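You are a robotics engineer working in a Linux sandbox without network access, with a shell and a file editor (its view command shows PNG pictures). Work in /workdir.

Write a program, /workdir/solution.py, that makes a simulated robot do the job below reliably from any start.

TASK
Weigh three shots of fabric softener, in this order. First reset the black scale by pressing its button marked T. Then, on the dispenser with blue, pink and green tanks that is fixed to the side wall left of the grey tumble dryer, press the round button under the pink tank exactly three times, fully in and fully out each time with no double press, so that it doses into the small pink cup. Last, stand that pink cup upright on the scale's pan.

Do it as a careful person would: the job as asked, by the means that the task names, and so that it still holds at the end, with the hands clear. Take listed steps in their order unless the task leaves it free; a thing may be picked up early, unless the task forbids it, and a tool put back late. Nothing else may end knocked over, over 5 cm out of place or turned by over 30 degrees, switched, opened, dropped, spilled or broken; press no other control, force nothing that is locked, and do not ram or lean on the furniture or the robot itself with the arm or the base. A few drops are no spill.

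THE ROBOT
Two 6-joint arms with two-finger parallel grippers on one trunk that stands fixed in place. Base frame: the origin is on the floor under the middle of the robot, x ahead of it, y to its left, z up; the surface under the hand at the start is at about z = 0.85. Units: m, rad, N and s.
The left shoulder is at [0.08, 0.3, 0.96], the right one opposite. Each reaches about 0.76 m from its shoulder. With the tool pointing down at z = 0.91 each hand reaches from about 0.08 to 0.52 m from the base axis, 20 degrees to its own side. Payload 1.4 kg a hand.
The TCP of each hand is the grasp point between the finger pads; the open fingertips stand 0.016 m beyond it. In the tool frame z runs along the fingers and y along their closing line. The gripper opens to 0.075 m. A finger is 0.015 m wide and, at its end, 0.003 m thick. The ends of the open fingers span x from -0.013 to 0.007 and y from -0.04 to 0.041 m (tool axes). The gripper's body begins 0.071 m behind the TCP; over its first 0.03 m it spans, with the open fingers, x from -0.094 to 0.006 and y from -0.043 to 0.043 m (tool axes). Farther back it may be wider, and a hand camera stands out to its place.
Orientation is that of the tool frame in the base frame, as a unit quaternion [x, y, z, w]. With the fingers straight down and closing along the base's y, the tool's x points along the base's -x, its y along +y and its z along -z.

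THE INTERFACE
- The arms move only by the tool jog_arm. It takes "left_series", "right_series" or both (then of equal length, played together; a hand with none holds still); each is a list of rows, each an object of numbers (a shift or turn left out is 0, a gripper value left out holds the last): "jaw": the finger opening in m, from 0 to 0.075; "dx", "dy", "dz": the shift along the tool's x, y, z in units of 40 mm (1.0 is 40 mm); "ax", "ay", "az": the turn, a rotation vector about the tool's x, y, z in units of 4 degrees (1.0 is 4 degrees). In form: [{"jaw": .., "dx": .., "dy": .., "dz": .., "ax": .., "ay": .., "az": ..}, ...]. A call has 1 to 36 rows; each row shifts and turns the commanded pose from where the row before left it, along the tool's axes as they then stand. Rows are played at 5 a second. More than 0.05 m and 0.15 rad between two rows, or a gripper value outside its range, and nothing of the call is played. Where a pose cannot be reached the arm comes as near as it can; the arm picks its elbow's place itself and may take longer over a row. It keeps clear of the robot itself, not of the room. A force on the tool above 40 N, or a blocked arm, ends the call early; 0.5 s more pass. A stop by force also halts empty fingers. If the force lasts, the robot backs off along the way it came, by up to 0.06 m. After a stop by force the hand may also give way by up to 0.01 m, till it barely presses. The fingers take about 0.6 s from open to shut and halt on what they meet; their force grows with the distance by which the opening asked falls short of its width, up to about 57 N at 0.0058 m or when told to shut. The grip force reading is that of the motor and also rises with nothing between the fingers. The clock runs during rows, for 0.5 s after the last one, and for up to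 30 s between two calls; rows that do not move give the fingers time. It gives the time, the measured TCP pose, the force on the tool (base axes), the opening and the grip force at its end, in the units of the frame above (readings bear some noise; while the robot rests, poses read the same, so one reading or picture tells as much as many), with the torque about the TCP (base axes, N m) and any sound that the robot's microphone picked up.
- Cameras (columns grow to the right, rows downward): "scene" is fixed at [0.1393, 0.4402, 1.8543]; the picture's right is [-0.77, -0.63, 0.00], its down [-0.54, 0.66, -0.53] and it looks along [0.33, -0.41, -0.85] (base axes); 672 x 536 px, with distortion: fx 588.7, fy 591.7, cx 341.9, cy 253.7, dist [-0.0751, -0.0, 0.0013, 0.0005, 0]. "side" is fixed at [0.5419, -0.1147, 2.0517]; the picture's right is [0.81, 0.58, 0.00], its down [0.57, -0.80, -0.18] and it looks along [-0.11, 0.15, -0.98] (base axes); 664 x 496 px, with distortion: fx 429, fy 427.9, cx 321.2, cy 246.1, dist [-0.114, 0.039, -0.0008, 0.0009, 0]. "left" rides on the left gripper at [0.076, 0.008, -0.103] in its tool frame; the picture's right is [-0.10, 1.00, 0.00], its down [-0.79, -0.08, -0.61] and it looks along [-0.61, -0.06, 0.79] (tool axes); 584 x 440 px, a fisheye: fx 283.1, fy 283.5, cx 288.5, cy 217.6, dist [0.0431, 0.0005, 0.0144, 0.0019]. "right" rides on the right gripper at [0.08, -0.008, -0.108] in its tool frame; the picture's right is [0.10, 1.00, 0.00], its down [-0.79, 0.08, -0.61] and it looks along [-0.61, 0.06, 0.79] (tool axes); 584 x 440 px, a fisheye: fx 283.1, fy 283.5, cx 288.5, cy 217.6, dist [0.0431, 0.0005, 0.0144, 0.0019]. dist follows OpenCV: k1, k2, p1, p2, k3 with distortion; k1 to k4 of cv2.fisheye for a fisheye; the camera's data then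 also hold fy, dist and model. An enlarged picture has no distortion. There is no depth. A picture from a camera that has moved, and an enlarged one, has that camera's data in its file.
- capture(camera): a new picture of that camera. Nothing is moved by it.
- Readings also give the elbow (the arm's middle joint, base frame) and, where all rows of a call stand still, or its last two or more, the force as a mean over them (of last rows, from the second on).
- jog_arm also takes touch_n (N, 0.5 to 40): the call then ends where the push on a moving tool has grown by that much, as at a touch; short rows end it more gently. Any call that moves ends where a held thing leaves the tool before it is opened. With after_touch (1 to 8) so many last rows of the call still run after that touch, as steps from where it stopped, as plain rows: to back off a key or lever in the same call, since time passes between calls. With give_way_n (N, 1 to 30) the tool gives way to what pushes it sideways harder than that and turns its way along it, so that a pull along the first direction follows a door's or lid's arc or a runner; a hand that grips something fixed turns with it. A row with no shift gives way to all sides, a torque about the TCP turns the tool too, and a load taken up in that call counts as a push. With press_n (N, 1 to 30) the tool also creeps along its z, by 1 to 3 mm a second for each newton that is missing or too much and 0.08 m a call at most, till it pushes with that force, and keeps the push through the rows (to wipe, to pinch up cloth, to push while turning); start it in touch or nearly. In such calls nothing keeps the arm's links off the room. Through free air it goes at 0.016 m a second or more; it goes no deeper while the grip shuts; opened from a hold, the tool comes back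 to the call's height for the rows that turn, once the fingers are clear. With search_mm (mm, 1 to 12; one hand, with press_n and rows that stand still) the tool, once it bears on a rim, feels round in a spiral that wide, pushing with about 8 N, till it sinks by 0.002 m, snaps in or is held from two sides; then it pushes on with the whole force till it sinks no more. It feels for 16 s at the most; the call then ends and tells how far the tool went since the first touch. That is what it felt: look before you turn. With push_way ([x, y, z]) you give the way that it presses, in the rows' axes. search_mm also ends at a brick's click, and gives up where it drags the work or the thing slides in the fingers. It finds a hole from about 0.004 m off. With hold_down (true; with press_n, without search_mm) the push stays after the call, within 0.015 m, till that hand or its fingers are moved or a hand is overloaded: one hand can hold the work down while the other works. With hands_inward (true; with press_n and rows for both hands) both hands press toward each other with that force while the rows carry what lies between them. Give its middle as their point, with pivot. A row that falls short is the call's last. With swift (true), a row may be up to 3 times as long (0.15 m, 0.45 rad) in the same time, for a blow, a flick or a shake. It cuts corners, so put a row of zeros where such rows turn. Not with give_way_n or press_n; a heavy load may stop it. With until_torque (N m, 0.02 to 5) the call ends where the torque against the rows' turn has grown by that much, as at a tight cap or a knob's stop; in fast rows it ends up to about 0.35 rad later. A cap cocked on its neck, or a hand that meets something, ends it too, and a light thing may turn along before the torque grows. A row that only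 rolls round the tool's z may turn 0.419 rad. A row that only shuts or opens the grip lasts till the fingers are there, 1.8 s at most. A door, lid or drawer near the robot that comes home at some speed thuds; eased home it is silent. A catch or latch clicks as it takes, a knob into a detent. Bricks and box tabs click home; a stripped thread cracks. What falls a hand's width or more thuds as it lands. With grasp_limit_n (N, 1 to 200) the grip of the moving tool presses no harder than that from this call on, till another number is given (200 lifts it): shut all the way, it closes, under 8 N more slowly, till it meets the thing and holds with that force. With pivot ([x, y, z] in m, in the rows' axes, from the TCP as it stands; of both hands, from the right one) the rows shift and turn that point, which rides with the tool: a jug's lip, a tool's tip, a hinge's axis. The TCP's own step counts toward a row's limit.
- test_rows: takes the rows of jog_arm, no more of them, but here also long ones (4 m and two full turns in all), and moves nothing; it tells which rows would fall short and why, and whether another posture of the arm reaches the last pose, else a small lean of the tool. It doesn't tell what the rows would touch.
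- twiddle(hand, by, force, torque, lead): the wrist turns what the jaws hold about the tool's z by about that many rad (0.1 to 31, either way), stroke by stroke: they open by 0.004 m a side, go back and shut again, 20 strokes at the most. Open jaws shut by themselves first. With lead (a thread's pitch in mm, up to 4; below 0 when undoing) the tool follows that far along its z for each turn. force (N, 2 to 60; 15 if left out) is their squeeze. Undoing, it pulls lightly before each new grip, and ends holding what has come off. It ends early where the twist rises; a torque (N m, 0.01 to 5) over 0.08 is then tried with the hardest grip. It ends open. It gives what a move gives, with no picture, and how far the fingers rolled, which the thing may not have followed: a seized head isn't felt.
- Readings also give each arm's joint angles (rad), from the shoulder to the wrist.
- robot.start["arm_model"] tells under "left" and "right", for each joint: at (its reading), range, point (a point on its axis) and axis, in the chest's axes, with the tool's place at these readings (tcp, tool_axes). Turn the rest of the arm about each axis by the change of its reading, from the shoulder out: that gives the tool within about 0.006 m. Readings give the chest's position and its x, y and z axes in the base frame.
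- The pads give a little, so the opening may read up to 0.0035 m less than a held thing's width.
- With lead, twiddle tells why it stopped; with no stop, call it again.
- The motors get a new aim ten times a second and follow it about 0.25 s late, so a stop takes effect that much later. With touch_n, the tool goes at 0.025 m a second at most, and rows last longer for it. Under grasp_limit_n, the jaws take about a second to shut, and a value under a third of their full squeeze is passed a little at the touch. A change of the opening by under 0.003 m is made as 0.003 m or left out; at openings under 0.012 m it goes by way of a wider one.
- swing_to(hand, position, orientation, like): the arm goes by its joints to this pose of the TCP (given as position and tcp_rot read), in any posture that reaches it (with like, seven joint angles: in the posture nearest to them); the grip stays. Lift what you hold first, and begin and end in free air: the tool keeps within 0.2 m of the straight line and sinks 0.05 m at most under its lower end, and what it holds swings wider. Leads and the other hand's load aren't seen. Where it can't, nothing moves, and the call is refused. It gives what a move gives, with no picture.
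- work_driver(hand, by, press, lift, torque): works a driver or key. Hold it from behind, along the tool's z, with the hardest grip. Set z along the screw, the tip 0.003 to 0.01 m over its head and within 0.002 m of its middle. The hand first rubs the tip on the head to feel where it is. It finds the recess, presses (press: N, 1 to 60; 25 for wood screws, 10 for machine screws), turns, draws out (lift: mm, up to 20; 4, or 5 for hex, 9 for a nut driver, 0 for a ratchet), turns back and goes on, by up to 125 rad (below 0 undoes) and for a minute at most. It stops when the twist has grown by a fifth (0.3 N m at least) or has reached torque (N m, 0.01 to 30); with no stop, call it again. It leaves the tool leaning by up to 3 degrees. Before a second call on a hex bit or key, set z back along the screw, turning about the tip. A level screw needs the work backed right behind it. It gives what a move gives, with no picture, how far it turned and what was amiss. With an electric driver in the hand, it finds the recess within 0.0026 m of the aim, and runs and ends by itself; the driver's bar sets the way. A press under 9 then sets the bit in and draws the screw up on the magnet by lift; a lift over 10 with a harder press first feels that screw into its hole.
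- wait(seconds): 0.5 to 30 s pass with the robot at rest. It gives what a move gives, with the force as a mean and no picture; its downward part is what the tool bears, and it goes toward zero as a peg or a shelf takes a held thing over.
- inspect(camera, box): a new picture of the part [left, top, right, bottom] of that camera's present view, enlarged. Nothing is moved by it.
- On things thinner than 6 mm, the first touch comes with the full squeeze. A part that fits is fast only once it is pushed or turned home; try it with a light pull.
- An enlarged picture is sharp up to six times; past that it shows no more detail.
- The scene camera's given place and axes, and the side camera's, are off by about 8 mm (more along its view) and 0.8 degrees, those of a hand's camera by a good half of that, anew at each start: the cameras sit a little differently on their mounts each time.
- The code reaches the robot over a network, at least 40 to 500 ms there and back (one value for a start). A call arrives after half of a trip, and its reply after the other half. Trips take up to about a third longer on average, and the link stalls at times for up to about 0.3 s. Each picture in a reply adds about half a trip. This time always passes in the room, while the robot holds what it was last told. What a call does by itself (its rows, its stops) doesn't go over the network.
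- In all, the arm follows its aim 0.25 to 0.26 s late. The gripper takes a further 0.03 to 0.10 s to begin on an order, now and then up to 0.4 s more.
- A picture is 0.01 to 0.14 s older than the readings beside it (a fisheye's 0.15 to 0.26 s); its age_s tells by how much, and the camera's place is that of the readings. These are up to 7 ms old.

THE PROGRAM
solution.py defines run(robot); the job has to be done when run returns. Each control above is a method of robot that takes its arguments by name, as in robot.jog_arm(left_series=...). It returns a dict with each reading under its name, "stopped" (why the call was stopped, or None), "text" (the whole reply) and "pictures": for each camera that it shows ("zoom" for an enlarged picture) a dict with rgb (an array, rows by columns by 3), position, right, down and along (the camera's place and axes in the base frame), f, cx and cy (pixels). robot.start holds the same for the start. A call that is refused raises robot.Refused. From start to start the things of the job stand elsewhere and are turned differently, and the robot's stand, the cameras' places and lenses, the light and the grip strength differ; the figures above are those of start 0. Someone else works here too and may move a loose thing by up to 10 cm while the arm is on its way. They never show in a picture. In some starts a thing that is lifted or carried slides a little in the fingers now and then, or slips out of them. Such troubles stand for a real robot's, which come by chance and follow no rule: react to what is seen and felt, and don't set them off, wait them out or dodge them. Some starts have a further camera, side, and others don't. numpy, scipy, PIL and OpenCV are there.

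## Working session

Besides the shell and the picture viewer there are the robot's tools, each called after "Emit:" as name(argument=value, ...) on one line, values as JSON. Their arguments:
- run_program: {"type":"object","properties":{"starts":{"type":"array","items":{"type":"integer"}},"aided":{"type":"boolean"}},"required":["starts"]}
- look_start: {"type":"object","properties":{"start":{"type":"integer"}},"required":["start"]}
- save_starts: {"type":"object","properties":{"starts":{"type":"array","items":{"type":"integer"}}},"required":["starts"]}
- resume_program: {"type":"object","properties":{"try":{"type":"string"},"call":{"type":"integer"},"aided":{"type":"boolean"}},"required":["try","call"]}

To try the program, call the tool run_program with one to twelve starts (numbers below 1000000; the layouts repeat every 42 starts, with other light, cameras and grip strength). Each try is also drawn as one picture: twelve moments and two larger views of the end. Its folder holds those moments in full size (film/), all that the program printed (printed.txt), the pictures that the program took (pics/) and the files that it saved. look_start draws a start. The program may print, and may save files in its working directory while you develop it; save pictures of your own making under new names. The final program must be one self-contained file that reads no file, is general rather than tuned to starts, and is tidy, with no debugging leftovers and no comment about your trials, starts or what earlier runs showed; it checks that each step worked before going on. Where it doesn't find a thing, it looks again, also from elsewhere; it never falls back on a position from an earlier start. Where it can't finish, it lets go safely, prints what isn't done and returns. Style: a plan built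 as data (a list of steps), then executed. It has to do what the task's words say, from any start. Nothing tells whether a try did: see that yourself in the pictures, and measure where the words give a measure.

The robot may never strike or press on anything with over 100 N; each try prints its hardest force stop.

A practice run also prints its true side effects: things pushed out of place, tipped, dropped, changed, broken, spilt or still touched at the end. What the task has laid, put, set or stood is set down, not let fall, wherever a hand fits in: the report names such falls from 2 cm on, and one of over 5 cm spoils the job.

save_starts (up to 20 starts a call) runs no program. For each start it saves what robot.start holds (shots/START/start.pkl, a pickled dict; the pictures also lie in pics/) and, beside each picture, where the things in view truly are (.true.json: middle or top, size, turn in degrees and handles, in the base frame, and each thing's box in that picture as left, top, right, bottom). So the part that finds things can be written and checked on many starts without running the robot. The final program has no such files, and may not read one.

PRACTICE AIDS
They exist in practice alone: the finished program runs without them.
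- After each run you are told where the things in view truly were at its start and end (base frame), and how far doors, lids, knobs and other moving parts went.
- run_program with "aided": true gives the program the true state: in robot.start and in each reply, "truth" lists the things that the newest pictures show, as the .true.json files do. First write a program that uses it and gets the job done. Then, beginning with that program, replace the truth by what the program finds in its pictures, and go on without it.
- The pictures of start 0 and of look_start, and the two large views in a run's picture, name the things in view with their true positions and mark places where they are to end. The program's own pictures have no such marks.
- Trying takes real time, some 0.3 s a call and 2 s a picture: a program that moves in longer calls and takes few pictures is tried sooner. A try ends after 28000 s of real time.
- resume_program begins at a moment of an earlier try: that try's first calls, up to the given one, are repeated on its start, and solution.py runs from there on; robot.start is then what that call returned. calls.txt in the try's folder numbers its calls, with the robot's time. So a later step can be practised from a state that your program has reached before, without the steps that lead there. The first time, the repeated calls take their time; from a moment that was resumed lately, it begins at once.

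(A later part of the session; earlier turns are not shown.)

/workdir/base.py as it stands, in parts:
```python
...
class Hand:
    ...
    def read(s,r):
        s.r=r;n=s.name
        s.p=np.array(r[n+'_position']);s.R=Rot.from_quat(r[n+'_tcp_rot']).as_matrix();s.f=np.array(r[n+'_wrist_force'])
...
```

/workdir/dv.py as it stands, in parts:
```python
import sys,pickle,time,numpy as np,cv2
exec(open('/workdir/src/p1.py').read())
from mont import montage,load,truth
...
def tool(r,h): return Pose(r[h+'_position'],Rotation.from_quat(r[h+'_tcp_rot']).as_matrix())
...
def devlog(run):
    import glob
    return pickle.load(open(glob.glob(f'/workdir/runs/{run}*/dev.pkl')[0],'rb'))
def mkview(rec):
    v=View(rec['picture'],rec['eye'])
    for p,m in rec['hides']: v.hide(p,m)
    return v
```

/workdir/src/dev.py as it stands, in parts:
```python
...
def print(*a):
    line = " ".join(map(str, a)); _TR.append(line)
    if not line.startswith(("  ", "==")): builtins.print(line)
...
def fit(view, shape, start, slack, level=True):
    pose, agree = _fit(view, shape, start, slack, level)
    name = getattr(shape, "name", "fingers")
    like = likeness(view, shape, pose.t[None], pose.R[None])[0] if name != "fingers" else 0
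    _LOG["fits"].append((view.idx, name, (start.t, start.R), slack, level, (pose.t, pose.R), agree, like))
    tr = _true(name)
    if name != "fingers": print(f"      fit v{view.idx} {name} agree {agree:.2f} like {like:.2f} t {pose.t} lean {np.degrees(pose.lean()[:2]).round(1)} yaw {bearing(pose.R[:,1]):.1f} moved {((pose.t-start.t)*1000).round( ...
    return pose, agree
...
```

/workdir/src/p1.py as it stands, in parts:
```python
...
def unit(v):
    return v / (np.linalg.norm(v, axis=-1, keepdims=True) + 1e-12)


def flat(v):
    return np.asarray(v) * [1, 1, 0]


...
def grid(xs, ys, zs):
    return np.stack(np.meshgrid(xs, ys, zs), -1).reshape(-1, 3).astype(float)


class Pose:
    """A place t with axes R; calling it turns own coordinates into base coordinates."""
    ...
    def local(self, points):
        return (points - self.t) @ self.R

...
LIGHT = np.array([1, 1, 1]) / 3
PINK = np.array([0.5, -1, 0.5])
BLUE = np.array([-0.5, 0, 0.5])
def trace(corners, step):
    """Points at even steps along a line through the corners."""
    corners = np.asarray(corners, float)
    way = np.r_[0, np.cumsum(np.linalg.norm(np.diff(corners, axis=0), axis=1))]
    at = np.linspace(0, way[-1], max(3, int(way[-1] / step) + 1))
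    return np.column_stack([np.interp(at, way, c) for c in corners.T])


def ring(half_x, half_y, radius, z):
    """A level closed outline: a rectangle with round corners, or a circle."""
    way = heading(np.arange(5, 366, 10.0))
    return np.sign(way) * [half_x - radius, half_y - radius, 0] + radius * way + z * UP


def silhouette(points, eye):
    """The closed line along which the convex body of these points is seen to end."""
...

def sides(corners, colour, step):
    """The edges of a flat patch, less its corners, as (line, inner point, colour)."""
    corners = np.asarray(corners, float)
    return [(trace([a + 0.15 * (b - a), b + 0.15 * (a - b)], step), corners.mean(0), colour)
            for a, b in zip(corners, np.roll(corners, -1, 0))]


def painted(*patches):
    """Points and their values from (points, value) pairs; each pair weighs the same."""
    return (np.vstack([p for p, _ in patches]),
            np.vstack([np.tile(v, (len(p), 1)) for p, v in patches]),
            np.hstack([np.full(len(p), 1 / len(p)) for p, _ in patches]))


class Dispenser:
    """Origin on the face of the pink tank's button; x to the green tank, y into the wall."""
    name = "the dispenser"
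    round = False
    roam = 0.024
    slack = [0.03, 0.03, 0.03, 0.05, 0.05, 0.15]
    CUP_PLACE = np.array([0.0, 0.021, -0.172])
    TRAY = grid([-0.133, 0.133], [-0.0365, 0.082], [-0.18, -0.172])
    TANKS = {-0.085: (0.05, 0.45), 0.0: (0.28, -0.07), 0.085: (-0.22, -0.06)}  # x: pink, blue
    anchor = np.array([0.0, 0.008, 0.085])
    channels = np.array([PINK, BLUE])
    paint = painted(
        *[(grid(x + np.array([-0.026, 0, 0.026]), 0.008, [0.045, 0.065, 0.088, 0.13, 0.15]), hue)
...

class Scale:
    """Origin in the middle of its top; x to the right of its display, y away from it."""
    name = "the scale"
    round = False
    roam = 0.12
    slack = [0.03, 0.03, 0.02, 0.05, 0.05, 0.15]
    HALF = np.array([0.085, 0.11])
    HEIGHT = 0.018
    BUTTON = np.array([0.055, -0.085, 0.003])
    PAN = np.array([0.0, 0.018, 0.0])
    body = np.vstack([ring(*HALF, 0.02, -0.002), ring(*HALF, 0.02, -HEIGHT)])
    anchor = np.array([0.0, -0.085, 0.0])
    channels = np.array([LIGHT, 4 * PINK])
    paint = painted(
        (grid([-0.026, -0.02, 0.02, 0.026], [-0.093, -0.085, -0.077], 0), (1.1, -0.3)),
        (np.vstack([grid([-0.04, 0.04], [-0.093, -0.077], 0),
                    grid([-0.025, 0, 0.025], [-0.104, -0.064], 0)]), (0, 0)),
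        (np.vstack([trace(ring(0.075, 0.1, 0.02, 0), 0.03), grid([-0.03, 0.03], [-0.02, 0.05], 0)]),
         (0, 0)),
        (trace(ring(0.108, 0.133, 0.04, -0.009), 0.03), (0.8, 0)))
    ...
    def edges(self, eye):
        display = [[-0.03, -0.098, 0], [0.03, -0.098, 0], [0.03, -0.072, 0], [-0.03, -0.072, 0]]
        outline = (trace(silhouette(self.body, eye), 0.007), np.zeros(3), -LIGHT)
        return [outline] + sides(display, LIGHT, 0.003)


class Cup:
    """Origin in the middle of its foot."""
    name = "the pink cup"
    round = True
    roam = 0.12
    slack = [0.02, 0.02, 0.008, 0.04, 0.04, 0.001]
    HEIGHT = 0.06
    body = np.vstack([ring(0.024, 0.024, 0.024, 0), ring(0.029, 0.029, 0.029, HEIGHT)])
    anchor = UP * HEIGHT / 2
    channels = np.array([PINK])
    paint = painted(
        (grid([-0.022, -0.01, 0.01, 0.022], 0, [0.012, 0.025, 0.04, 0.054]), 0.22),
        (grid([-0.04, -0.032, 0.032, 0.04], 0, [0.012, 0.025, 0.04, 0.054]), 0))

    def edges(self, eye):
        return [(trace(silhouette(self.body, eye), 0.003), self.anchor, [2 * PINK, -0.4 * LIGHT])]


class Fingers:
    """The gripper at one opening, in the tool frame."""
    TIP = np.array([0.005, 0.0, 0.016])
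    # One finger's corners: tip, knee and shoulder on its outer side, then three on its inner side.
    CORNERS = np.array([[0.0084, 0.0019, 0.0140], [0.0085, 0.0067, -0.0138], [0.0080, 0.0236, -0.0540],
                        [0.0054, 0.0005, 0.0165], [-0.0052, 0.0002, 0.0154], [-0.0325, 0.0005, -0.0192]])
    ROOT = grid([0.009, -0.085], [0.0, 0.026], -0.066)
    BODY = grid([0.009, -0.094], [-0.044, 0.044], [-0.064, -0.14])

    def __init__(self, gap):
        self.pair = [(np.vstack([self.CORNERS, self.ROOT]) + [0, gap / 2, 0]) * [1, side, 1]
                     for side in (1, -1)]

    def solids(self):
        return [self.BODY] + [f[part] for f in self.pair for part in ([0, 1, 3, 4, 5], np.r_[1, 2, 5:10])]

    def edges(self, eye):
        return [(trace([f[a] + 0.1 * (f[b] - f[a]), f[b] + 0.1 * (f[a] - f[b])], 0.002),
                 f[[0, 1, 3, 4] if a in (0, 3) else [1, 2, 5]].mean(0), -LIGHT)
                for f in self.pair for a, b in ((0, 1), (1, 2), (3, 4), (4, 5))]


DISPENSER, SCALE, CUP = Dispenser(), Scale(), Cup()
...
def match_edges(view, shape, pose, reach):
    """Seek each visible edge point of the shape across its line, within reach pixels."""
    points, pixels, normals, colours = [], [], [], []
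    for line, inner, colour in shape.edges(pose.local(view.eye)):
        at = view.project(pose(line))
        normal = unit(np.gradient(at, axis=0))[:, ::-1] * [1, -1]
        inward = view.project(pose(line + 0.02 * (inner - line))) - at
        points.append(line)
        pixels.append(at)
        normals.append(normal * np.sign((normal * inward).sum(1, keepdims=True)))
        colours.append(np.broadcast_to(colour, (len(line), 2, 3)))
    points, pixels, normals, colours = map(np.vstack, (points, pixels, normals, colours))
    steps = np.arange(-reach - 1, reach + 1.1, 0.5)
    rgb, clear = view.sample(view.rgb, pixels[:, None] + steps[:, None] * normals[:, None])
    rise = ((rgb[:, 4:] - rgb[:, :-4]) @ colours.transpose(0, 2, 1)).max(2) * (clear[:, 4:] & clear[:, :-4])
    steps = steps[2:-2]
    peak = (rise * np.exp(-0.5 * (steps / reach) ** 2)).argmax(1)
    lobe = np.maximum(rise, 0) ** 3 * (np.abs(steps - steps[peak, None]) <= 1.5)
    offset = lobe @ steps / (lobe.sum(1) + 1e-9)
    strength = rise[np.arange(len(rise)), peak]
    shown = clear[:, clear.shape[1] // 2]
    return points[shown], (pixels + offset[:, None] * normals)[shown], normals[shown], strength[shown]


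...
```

View /workdir/my/s0.png

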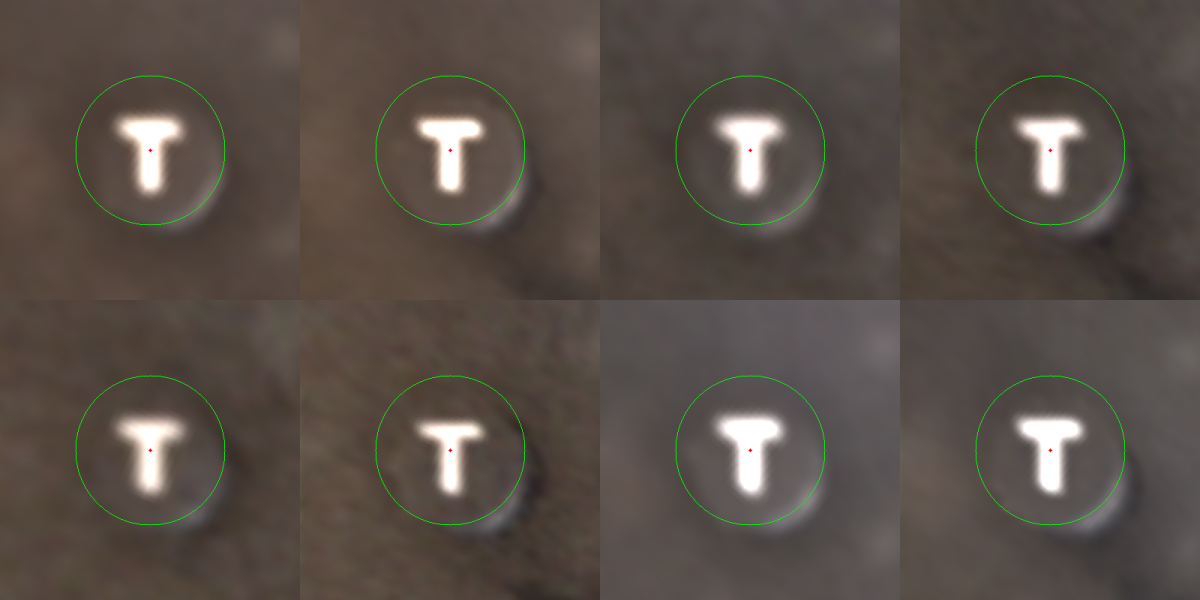

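```bash
cd /workdir && python3 - <<'E'
s=open('src/p1.py').read()
a=s.index('class Dispenser:'); b=s.index('class Scale:')
new='''def unhidden(line, eye, boxes):
    """Which points of the line are seen from the eye past these boxes (pairs of opposite corners)."""
    crossings = (boxes[:, :, None] - eye) / (line - eye + 1e-12)
    enter, leave = crossings.min(1).max(2), crossings.max(1).min(2)
    return ~((enter < leave) & (enter > 0) & (enter < 1)).any(0)


class Dispenser:
    """Origin on the face of the pink tank's button; x to the green tank, y into the wall."""
    name = "the dispenser"
    round = False
    roam = 0.024
    slack = [0.03, 0.03, 0.03, 0.05, 0.05, 0.15]
    CUP_PLACE = np.array([0.0, 0.022, -0.172])
    TANKS = {-0.085: (0.05, 0.45), 0.0: (0.28, -0.07), 0.085: (-0.22, -0.06)}  # x: pink, blue
    TRAY = grid([-0.133, 0.133], [-0.034, 0.0876], [-0.183, -0.172])
    TANK = np.vstack([ring(0.035, 0.033, 0.01, z) + [0, 0.0415, 0] for z in (0.035, 0.158)])
    PUMP = np.vstack([ring(0.0383 - inset, 0.037 - inset, 0.0076 - inset, z) + [0, 0.0435, 0]
                      for inset, z in ((0.007, -0.036), (0.002, -0.0337), (0, -0.0285),
                                       (0, 0.0265), (0.002, 0.0318), (0.007, 0.034))])
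    BUTTON = ring(0.0185, 0.0185, 0.0185, 0)[:, [0, 2, 1]]
    LABEL = grid([-0.028, 0.028], 0.0085, [0.0985, 0.119])[[0, 2, 3, 1]]
    blocks = np.array([[[x - 0.033, 0.012, -0.033], [x + 0.033, 0.075, 0.155]] for x in TANKS])
    anchor = np.array([0.0, 0.008, 0.085])
    channels = np.array([PINK, BLUE])
    paint = painted(
        *[(grid(x + np.array([-0.026, 0, 0.026]), 0.008, [0.045, 0.065, 0.088, 0.13, 0.15]), hue)
          for x, hue in TANKS.items()],
        (grid(np.linspace(-0.11, 0.11, 9), 0.006, [-0.025, 0.0, 0.026]), (0, -0.02)),
        (grid(np.linspace(-0.11, 0.11, 9), 0.006, 0.17), (0, -0.03)),
        (grid([-0.1, -0.085, -0.07, -0.015, 0, 0.015, 0.07, 0.085, 0.1], 0.008, 0.109), (0, 0)))

    @staticmethod
    def cue(view):
        return view.log @ PINK

    def edges(self, eye):
        either = [LIGHT, -LIGHT]
        found = [outline(self.TRAY, eye, either, 0.008)]
        found += [(trace(grid(x, 0.0876, [-0.16, -0.05]), 0.008), np.array([0, 0.0876, -0.1]), either)
                  for x in (-0.135, 0.135)]
        for x, (pink, blue) in self.TANKS.items():
            hue, shift = 1.5 * unit(pink * PINK + 2 * blue * BLUE), np.array([x, 0, 0])
            found += [outline(self.TANK + shift, eye, hue, 0.006),
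                      outline(self.PUMP + shift, eye, either, 0.005),
                      outline(self.BUTTON + shift, eye, either, 0.004)]
            found += sides(self.LABEL + shift, -hue, 0.005)
        return found


'''
s=s[:a]+new+s[b:]
s=s.replace('''def sides(corners, colour, step):''','''def outline(points, eye, colour, step):
    """The silhouette of a convex body as (line, inner point, colour)."""
    return trace(silhouette(points, eye), step), points.mean(0), colour


def sides(corners, colour, step):''')
s=s.replace('''    body = np.vstack([ring(*HALF, 0.02, -0.002), ring(*HALF, 0.02, -HEIGHT)])
''','''    DISPLAY = grid([-0.031, 0.03], [-0.0983, -0.0736], 0)[[0, 1, 3, 2]]
    body = np.vstack([ring(*HALF, 0.02, -0.001), ring(*HALF, 0.02, -0.005)])
''')
s=s.replace('''        display = [[-0.03, -0.098, 0], [0.03, -0.098, 0], [0.03, -0.072, 0], [-0.03, -0.072, 0]]
        outline = (trace(silhouette(self.body, eye), 0.007), np.zeros(3), -LIGHT)
        return [outline] + sides(display, LIGHT, 0.003)
''','''        return [outline(self.body, eye, -LIGHT, 0.007)] + sides(self.DISPLAY, LIGHT, 0.003)
''')
s=s.replace('''        return [(trace(silhouette(self.body, eye), 0.003), self.anchor, [2 * PINK, -0.4 * LIGHT])]''','''        return [outline(self.body, eye, [2 * PINK, -0.4 * LIGHT], 0.003)]''')
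s=s.replace('''    shown = clear[:, clear.shape[1] // 2]
''','''    shown = clear[:, clear.shape[1] // 2] & unhidden(points, eye, shape.blocks)
''')
s=s.replace('''    points, pixels, normals, colours = [], [], [], []
    for line, inner, colour in shape.edges(pose.local(view.eye)):''','''    points, pixels, normals, colours = [], [], [], []
    eye = pose.local(view.eye)
    for line, inner, colour in shape.edges(eye):''')
s=s.replace('class Dispenser:','''class Shape:
    """What is known of a thing's looks, in its own frame.

    edges(eye): its lines as (points, a point inside, the colour that rises inward)
    blocks: boxes that hide some of these lines
    paint: points with their values in the colour channels
    cue(view), anchor: a picture that is high at the anchor
    roam: how far from an expected place it is sought; slack: see fit
    """
    round = False
    blocks = np.zeros((0, 2, 3))


class Dispenser(Shape):''')
s=s.replace('''    name = "the dispenser"
    round = False
''','''    name = "the dispenser"
''').replace('''    name = "the scale"
    round = False
''','''    name = "the scale"
''').replace('class Scale:','class Scale(Shape):').replace('class Cup:','class Cup(Shape):').replace('class Fingers:','class Fingers(Shape):')
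open('src/p1.py','w').write(s)
E
python3 -c "
from dv import *
print(Dispenser.LABEL,Scale.DISPLAY)"
cut -c1-170 runs/008_start21/trace.txt | sed -n 1,32p; cat redo.py
```

```text
[[-0.028   0.0085  0.0985]
 [ 0.028   0.0085  0.0985]
 [ 0.028   0.0085  0.119 ]
 [-0.028   0.0085  0.119 ]] [[-0.031  -0.0983  0.    ]
 [ 0.03   -0.0983  0.    ]
 [ 0.03   -0.0736  0.    ]
 [-0.031  -0.0736  0.    ]]
== find the scale
  1 t2.1 r n7 p [ 0.2501 -0.2979  0.9249] lag [ 0.1 -0.7 -0.6] rot [-0.1  0.3  0. ] f [2.2, -0.4, 1.4] gap 0.0749  
  2 t4.7 r n9 p [ 0.3573 -0.2983  1.0958] lag [ 2.9 -1.7  4.2] rot [ 0.2 -1.2  0.1] f [1.6, 0.2, 0.8] gap 0.0749  
      calib right True 0.9245283018867925 [-0.4  5.8 -8.1]
  4 t10.8 r n1 p [ 0.3581 -0.3     1.0989] lag [2.1 0.  1.1] rot [-0.1 -0.5  0. ] f [0.6, 0.3, 0.6] gap 0.0007  
  5 t12.0 r n2 p [ 0.3581 -0.3     1.099 ] lag [2.1 0.  1. ] rot [-0.1 -0.5  0. ] f [0.4, -0.5, -0.9] gap 0.0007  
      fit v1 the scale agree 0.80 like 0.94 t [ 0.6196 -0.2867  0.8442] lean [-2.3  1.6] yaw -48.5 moved [ 6.  3. -0.] err [ 12.  -4. -24.]
== reset the scale
  7 t15.5 r n11 p [ 0.4987 -0.256   0.9755] lag [ 1.4  3.3 -2.3] rot [-0.2  0.4 -0.4] f [-5.6, 0.1, -2.8] gap 0.0007  
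      fit v2 the scale agree 0.73 like 0.98 t [ 0.6109 -0.2844  0.8569] lean [-2.6  0.9] yaw -47.0 moved [-16.  -8.   4.] err [  3.  -1. -11.]
      fit v2 the scale agree 0.73 like 0.98 t [ 0.6108 -0.2844  0.857 ] lean [-2.6  0.9] yaw -47.0 moved [ 7.  2. -4.] err [  3.  -1. -11.]
  9 t17.9 r n5 p [ 0.5135 -0.2528  0.9065] lag [ 1.   1.6 -6.7] rot [0.  0.8 0.1] f [-0.6, -0.1, 1.8] gap 0.0007  
  10 t19.0 r n2 p [ 0.5132 -0.2531  0.9009] lag [ 0.9  0.2 -5.5] rot [0.  0.6 0.1] f [-1.6, -0.5, 0.6] gap 0.0007  
      fit v3 the scale agree 0.71 like 0.96 t [ 0.615  -0.2815  0.8584] lean [-2.1  0.6] yaw -47.0 moved [ 2. -2.  1.] err [  7.   1. -10.]
      fit v3 the scale agree 0.71 like 0.96 t [ 0.6149 -0.2816  0.8585] lean [-2.1  0.6] yaw -47.0 moved [ 7.  2. -3.] err [  7.   1. -10.]
  12 t20.6 r n1 p [ 0.5146 -0.254   0.8987] lag [ 0.8 -0.1 -7.3] rot [ 0.   0.8 -0. ] f [0.4, -0.2, 1.9] gap 0.0007  
  13 t21.6 r n1 p [ 0.5157 -0.2539  0.8933] lag [ 0.2 -1.  -5.9] rot [ 0.   0.6 -0. ] f [-5.7, -1.0, -0.3] gap 0.0007  
  14 t22.6 r n1 p [ 0.5155 -0.2546  0.8903] lag [ 0.3 -1.1 -6.9] rot [-0.1  0.9  0. ] f [-2.8, -0.7, 2.2] gap 0.0007  
  15 t23.6 r n1 p [ 0.5166 -0.2548  0.8858] lag [-0.7 -1.4 -6.4] rot [-0.1  0.8  0. ] f [-0.3, 1.2, 1.8] gap 0.0007  
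  16 t24.5 r n1 p [ 0.5165 -0.2548  0.884 ] lag [-1.1 -1.7 -8.6] rot [ 0.   0.9 -0. ] f [1.9, -0.3, 3.2] gap 0.0007 [('powder s', 0.0004)] 
  17 t25.5 r n1 p [ 0.5176 -0.2548  0.8817] lag [ -2.2  -1.7 -10.3] rot [-0.   1.1 -0. ] f [0.8, 0.8, 4.4] gap 0.0007  
  18 t26.5 r n1 p [ 0.5177 -0.2548  0.8816] lag [ -2.3  -1.7 -14.2] rot [-0.   1.1 -0. ] f [2.3, 0.9, 5.8] gap 0.0007  
  19 t27.6 r n1 p [ 0.5177 -0.2548  0.8814] lag [ -2.3  -1.7 -18. ] rot [-0.   1.2  0. ] f [3.0, 1.2, 8.7] gap 0.0007  
  20 t28.6 r n1 p [ 0.5177 -0.255   0.8812] lag [ -2.3  -1.5 -21.8] rot [ 0.1  1.5 -0.1] f [0.7, 1.5, 10.6] gap 0.0007  
  21 t29.6 r n1 p [ 0.5177 -0.2551  0.8808] lag [ -2.3  -1.4 -25.4] rot [ 0.1  1.6 -0.1] f [2.2, 1.5, 10.9] gap 0.0007  
  22 t30.6 r n1 p [ 0.5177 -0.2551  0.8806] lag [ -2.3  -1.4 -29.2] rot [ 0.1  1.8 -0.1] f [1.2, 0.7, 13.7] gap 0.0007  
  23 t32.7 r n7 p [ 0.5105 -0.2541  0.897 ] lag [3.6 1.2 8.4] rot [ 0.2 -0.6  0.1] f [-0.3, 0.1, -2.2] gap 0.0007  
  24 t34.7 r n6 p [ 0.489  -0.2579  0.9785] lag [0.6 0.7 8. ] rot [ 0.3 -0.8  0.1] f [0.5, 0.3, -2.7] gap 0.0007  
      fit v4 the scale agree 0.72 like 0.99 t [ 0.6109 -0.2878  0.8568] lean [-2.6  0.7] yaw -47.2 moved [-4. -8. -2.] err [  3.  -5. -11.]
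      fit v4 the scale agree 0.72 like 0.99 t [ 0.6109 -0.2878  0.8568] lean [-2.6  0.7] yaw -47.2 moved [ 7.  2. -4.] err [  3.  -5. -11.]
  26 t37.3 r n6 p [ 0.5141 -0.2554  0.9157] lag [-0.5 -1.3 -5.9] rot [0.3 0.6 0.3] f [-0.1, 1.0, 1.4] gap 0.0007  
  27 t38.5 r n2 p [ 0.5134 -0.2568  0.9015] lag [-1.  -1.8 -5.5] rot [0.2 0.6 0.2] f [1.7, 0.4, 1.7] gap 0.0007  
from dv import *
# re-run locate offline on logged views
import glob
runs=sys.argv[1].split(',');only=sys.argv[2] if len(sys.argv)>2 else ''
_f=fit;last=[]
def fit(*a,**k):
    r=_f(*a,**k);last.append(r);return r
import dv;dv.fit=fit
for run in runs:
    L=devlog(run)
    for i,name,exp,res in L['locs']:
        if only not in name: continue
        v=mkview(L['views'][i]);sh=SH[name];last.clear()
        p=locate(v,sh,[Pose(*e) for e in exp])
        print(run,i,name,L['views'][i]['step'][:22],'|',' '.join(f'{a:.2f}/{likeness(v,sh,q.t[None],q.R[None])[0]:.2f}' for q,a in last),None if p is None else p.t,None if p is None or res is None else ((p.t-res[0])*1000).round(0))
```

```bash
cd /workdir && cut -c1-190 runs/008_start21/trace.txt | sed -n 33,46p; python3 - <<'E'
from dv import *
for run in ['007_start2','008_start3','008_start15','008_start31','008_start21']:
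    L=devlog(run); print(run)
    locs={i:res for i,n,e,res in L['locs'] if n=='the scale'}
    sc=None;k=0
    for n,(name,st,kw,r) in enumerate(L['calls']):
        if st!='reset the scale': continue
        if name=='capture':
            i=[j for j,v in enumerate(L['views']) if v['n']==n+1][0]
            v=mkview(L['views'][i]); sc=fit(v,SCALE,Pose(*locs[i]),SCALE.slack)[0]; old=Pose(*locs[i]); 
        elif sc is not None and len(kw['right_series'])==1:
            T=tool(r,'right'); d=T(Fingers.TIP)-sc(Scale.BUTTON); h=unit(flat(T.R[:,2])); 
            now=[t['now'] for t in r['truth'] if 'powder' in t['name'] and 'button' in t['name']]
            dd=sc.R.T@d; hh=sc.R.T@h
            if dd[2]<0.006: print('  ahead %.1f left %.1f up %.1f'%(dd@hh*1000,np.cross(hh,dd)[2]*1000,dd[2]*1000),now,'click' in r['text'], r['right_wrist_force'])
E
```

```text
      fit v5 the scale agree 0.70 like 0.96 t [ 0.6153 -0.2841  0.8579] lean [-2.1  0.4] yaw -47.2 moved [ 3. -2.  1.] err [  7.  -1. -10.]
      fit v5 the scale agree 0.71 like 0.96 t [ 0.6153 -0.2841  0.858 ] lean [-2.1  0.4] yaw -47.1 moved [ 6.  2. -2.] err [  7.  -1. -10.]
  29 t40.2 r n1 p [ 0.5142 -0.2573  0.898 ] lag [-0.5 -1.8 -6. ] rot [0.1 0.6 0.1] f [-0.5, 0.7, 2.6] gap 0.0007  
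  30 t41.1 r n1 p [ 0.5152 -0.2587  0.8946] lag [-0.6 -0.6 -6.6] rot [0.1 0.8 0.1] f [1.0, 1.3, 3.8] gap 0.0007  
  31 t42.1 r n1 p [ 0.5152 -0.2587  0.8899] lag [-0.3 -0.1 -5.9] rot [0.1 0.6 0.1] f [0.6, 1.1, 1.5] gap 0.0007  
  32 t43.1 r n1 p [ 0.5168 -0.258   0.8849] lag [-1.5 -0.3 -4.9] rot [0.1 0.6 0.2] f [0.5, 0.6, 2.4] gap 0.0007  
  33 t44.1 r n1 p [ 0.5162 -0.2579  0.8837] lag [-1.3 -0.3 -7.7] rot [0.2 0.6 0.2] f [1.7, 0.2, 3.9] gap 0.0007 [('powder s', 0.0006)] 
  34 t45.0 r n1 p [ 0.5164 -0.2579  0.8823] lag [ -1.6  -0.2 -10.3] rot [0.2 0.8 0.2] f [2.8, -0.3, 4.6] gap 0.0007 [('powder s', 0.0019)] ['heard: click']
  35 t46.4 r n3 p [ 0.5164 -0.258   0.8819] lag [ -1.6  -0.1 -16.9] rot [0.1 0.9 0.2] f [2.6, -0.4, 7.5] gap 0.0007 [('powder s', 0.002)] 
  36 t48.4 r n6 p [ 0.5093 -0.2584  0.8957] lag [ 3.1 -0.2 10.3] rot [ 0.2 -1.   0.2] f [-0.3, 0.9, -2.3] gap 0.0007  
  37 t50.0 r n4 p [ 0.4857 -0.261   0.9696] lag [0.6 0.5 7.9] rot [ 0.2 -0.7  0.3] f [2.2, 0.0, -0.5] gap 0.0007  
== find the dispenser
  38 t51.5 l n4 p [0.252  0.2982 0.9245] lag [-1.8  0.6 -0.1] rot [ 0.   0.2 -0.1] f [3.0, -0.6, -0.1] gap 0.0749  
  39 t54.9 l n13 p [0.3039 0.2481 1.1755] lag [ 0.8 -0.1  4.5] rot [-0.2 -0.7  0.3] f [-0.2, 0.8, 0.5] gap 0.0749  
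007_start2
  ahead 6.2 left 5.6 up 1.0 [-0.0] False [-3.3, 0.3, 1.4]
  ahead 7.0 left 5.5 up -0.7 [0.0006] False [0.5, 0.3, 2.9]
  ahead 6.8 left 5.2 up -2.2 [0.002] True [2.4, 0.9, 4.3]
008_start3
  ahead 9.1 left 4.3 up 5.3 [-0.0] False [0.2, 0.7, 1.6]
  ahead 9.5 left 3.6 up 0.9 [0.0001] False [-1.0, -0.7, 2.1]
  ahead 9.5 left 3.6 up -1.5 [0.002] True [3.1, 1.3, 4.0]
008_start15
  ahead 6.1 left 7.0 up 1.5 [-0.0] False [0.5, 0.4, 1.3]
  ahead 6.6 left 7.0 up 0.7 [0.0006] True [6.6, 3.0, 3.7]
008_start31
  ahead 7.3 left 5.0 up 2.3 [-0.0] False [-0.1, 0.5, 1.5]
  ahead 8.1 left 6.1 up -0.4 [0.0007] False [1.2, -0.1, 4.6]
  ahead 8.1 left 5.7 up -1.4 [0.0018] True [-1.6, 0.9, 3.8]
008_start21
  ahead 9.2 left 6.1 up 3.3 [-0.0] False [-0.3, 1.2, 1.8]
  ahead 9.1 left 6.1 up 1.5 [0.0004] False [1.9, -0.3, 3.2]
  ahead 10.3 left 6.0 up -0.8 [-0.0] False [0.8, 0.8, 4.4]
  ahead 10.4 left 6.0 up -0.9 [-0.0] False [2.3, 0.9, 5.8]
  ahead 10.4 left 6.0 up -1.1 [-0.0] False [3.0, 1.2, 8.7]
  ahead 10.5 left 5.8 up -1.3 [-0.0] False [0.7, 1.5, 10.6]
  ahead 10.5 left 5.7 up -1.7 [-0.0] False [2.2, 1.5, 10.9]
  ahead 10.6 left 5.7 up -1.8 [-0.0] False [1.2, 0.7, 13.7]
  ahead 9.1 left 5.2 up 2.7 [-0.0] False [0.5, 0.6, 2.4]
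  ahead 8.6 left 5.4 up 1.5 [0.0006] False [1.7, 0.2, 3.9]
  ahead 8.8 left 5.4 up 0.1 [0.0019] True [2.8, -0.3, 4.6]
```

```bash
cd /workdir && python3 - <<'E'
from dv import *
for run in ['008_start3','008_start15','008_start31','008_start21']:
    L=devlog(run); print(run)
    locs={i:res for i,n,e,res in L['locs'] if n=='the dispenser'}
    sc=None;k=0
    for n,(name,st,kw,r) in enumerate(L['calls']):
        if st not in('dose the first shot','dose the third shot'): sc=None; continue
        if name=='capture':
            i=[j for j,v in enumerate(L['views']) if v['n']==n+1][0]
            if i in locs: v=mkview(L['views'][i]); sc,ag=fit(v,DISPENSER,Pose(*locs[i]),DISPENSER.slack); print(' ',st,round(ag,2),((sc.t-locs[i][0])*1000).round(1)); line=''
        elif sc is not None:
            T=tool(r,'left'); d=sc.local(T(Fingers.TIP))*1000
            now=[t['now'] for t in r['truth'] if t['name']=='softener dispenser button']
            if d[1]>-3: line+=' [%.0f %.1f %.0f |%.1f%s %.0fN]'%(*d,now[0]*1000,'c' if 'click' in r['text'] else '',-np.array(r['left_wrist_force'])@sc.R[:,1])
            elif line: print('   ',line); line=''
E
grep -h -B1 -A1 "click" runs/008_start31/trace.txt | cut -c1-200 | tail -4; grep -v "^ " runs/008_start31/printed.txt | tail -3
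```

```text
008_start3
  dose the first shot 0.78 [-4.  -0.7 -0.5]
     [2 -0.2 0 |0.1 4N] [2 1.3 0 |1.4 5N] [2 4.1 0 |3.8c 7N] [2 6.5 -0 |5.0 12N]
  dose the third shot 0.8 [-0.9 -0.7 -0.1]
     [-0 -3.0 1 |-0.0 3N] [0 0.3 0 |0.6 3N] [0 1.9 0 |1.9 4N] [1 5.2 0 |4.9c 6N] [0 6.4 -0 |5.0 12N]
008_start15
  dose the first shot 0.81 [-0.7 -1.  -0.3]
     [-0 -2.4 3 |-0.0 3N] [-1 -0.3 4 |0.6 5N] [-0 2.2 4 |2.7 7N] [-0 4.2 3 |4.6c 7N] [-1 5.5 3 |5.0 15N]
  dose the third shot 0.81 [-0.6 -0.9 -0.3]
     [0 -0.6 1 |-0.0 3N] [1 1.7 1 |1.6 7N] [1 4.1 2 |3.8c 7N] [1 6.0 1 |5.0 13N]
008_start31
  dose the first shot 0.77 [-6.5 -9.7 -4.5]
     [-3 -1.9 5 |-0.0 1N] [-3 0.3 5 |0.8 3N] [-3 2.5 5 |2.5 4N] [-3 4.6 5 |4.5c 5N] [-3 6.2 5 |5.0 13N]
  dose the third shot 0.81 [-0.6 -1.2 -0.5]
     [-3 -2.1 4 |-0.0 0N] [-3 -0.5 4 |0.4 4N] [-3 2.0 4 |2.6 5N] [-3 4.3 4 |4.4c 5N] [-3 5.6 4 |5.0 15N]
008_start21
  dose the first shot 0.77 [-2.9 -1.1  1. ]
     [-1 -0.2 -2 |-0.0 3N] [-0 2.0 -2 |1.3 3N] [-0 5.4 -1 |4.4c 5N] [-0 7.3 -2 |5.0 12N]
  dose the third shot 0.76 [-2.9 -1.2  1.2]
     [0 0.4 -1 |-0.0 2N] [1 2.9 -1 |2.0 4N] [0 4.6 -1 |3.6c 3N] [1 7.6 -1 |5.0 11N]
--
  102 t151.9 l n1 p [0.4852 0.228  1.1711] lag [6.  3.  2.3] rot [-0.2 -0.6 -0.8] f [-5.7, -1.1, -2.0] gap 0.0004 [('softener', 0.0026)] 
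  103 t153.0 l n1 p [0.4869 0.2296 1.1712] lag [7.2 4.2 2.2] rot [-0.4 -0.7 -0.9] f [-6.4, -1.4, -2.7] gap 0.0004 [('softener', 0.0044)] ['heard: click']
  104 t154.7 l n4 p [0.4881 0.2303 1.1706] lag [14.7 11.7  2.8] rot [-0.7 -0.9 -1.8] f [-15.0, -5.9, -3.1] gap 0.0004 [('softener', 0.005)] 
!! trouble: the pink cup does not show where it is expected
Stopped: the pink cup does not show where it is expected. Not done: stand the cup on the dryer; stand the cup on the pan; check the cup; take the hands clear
```

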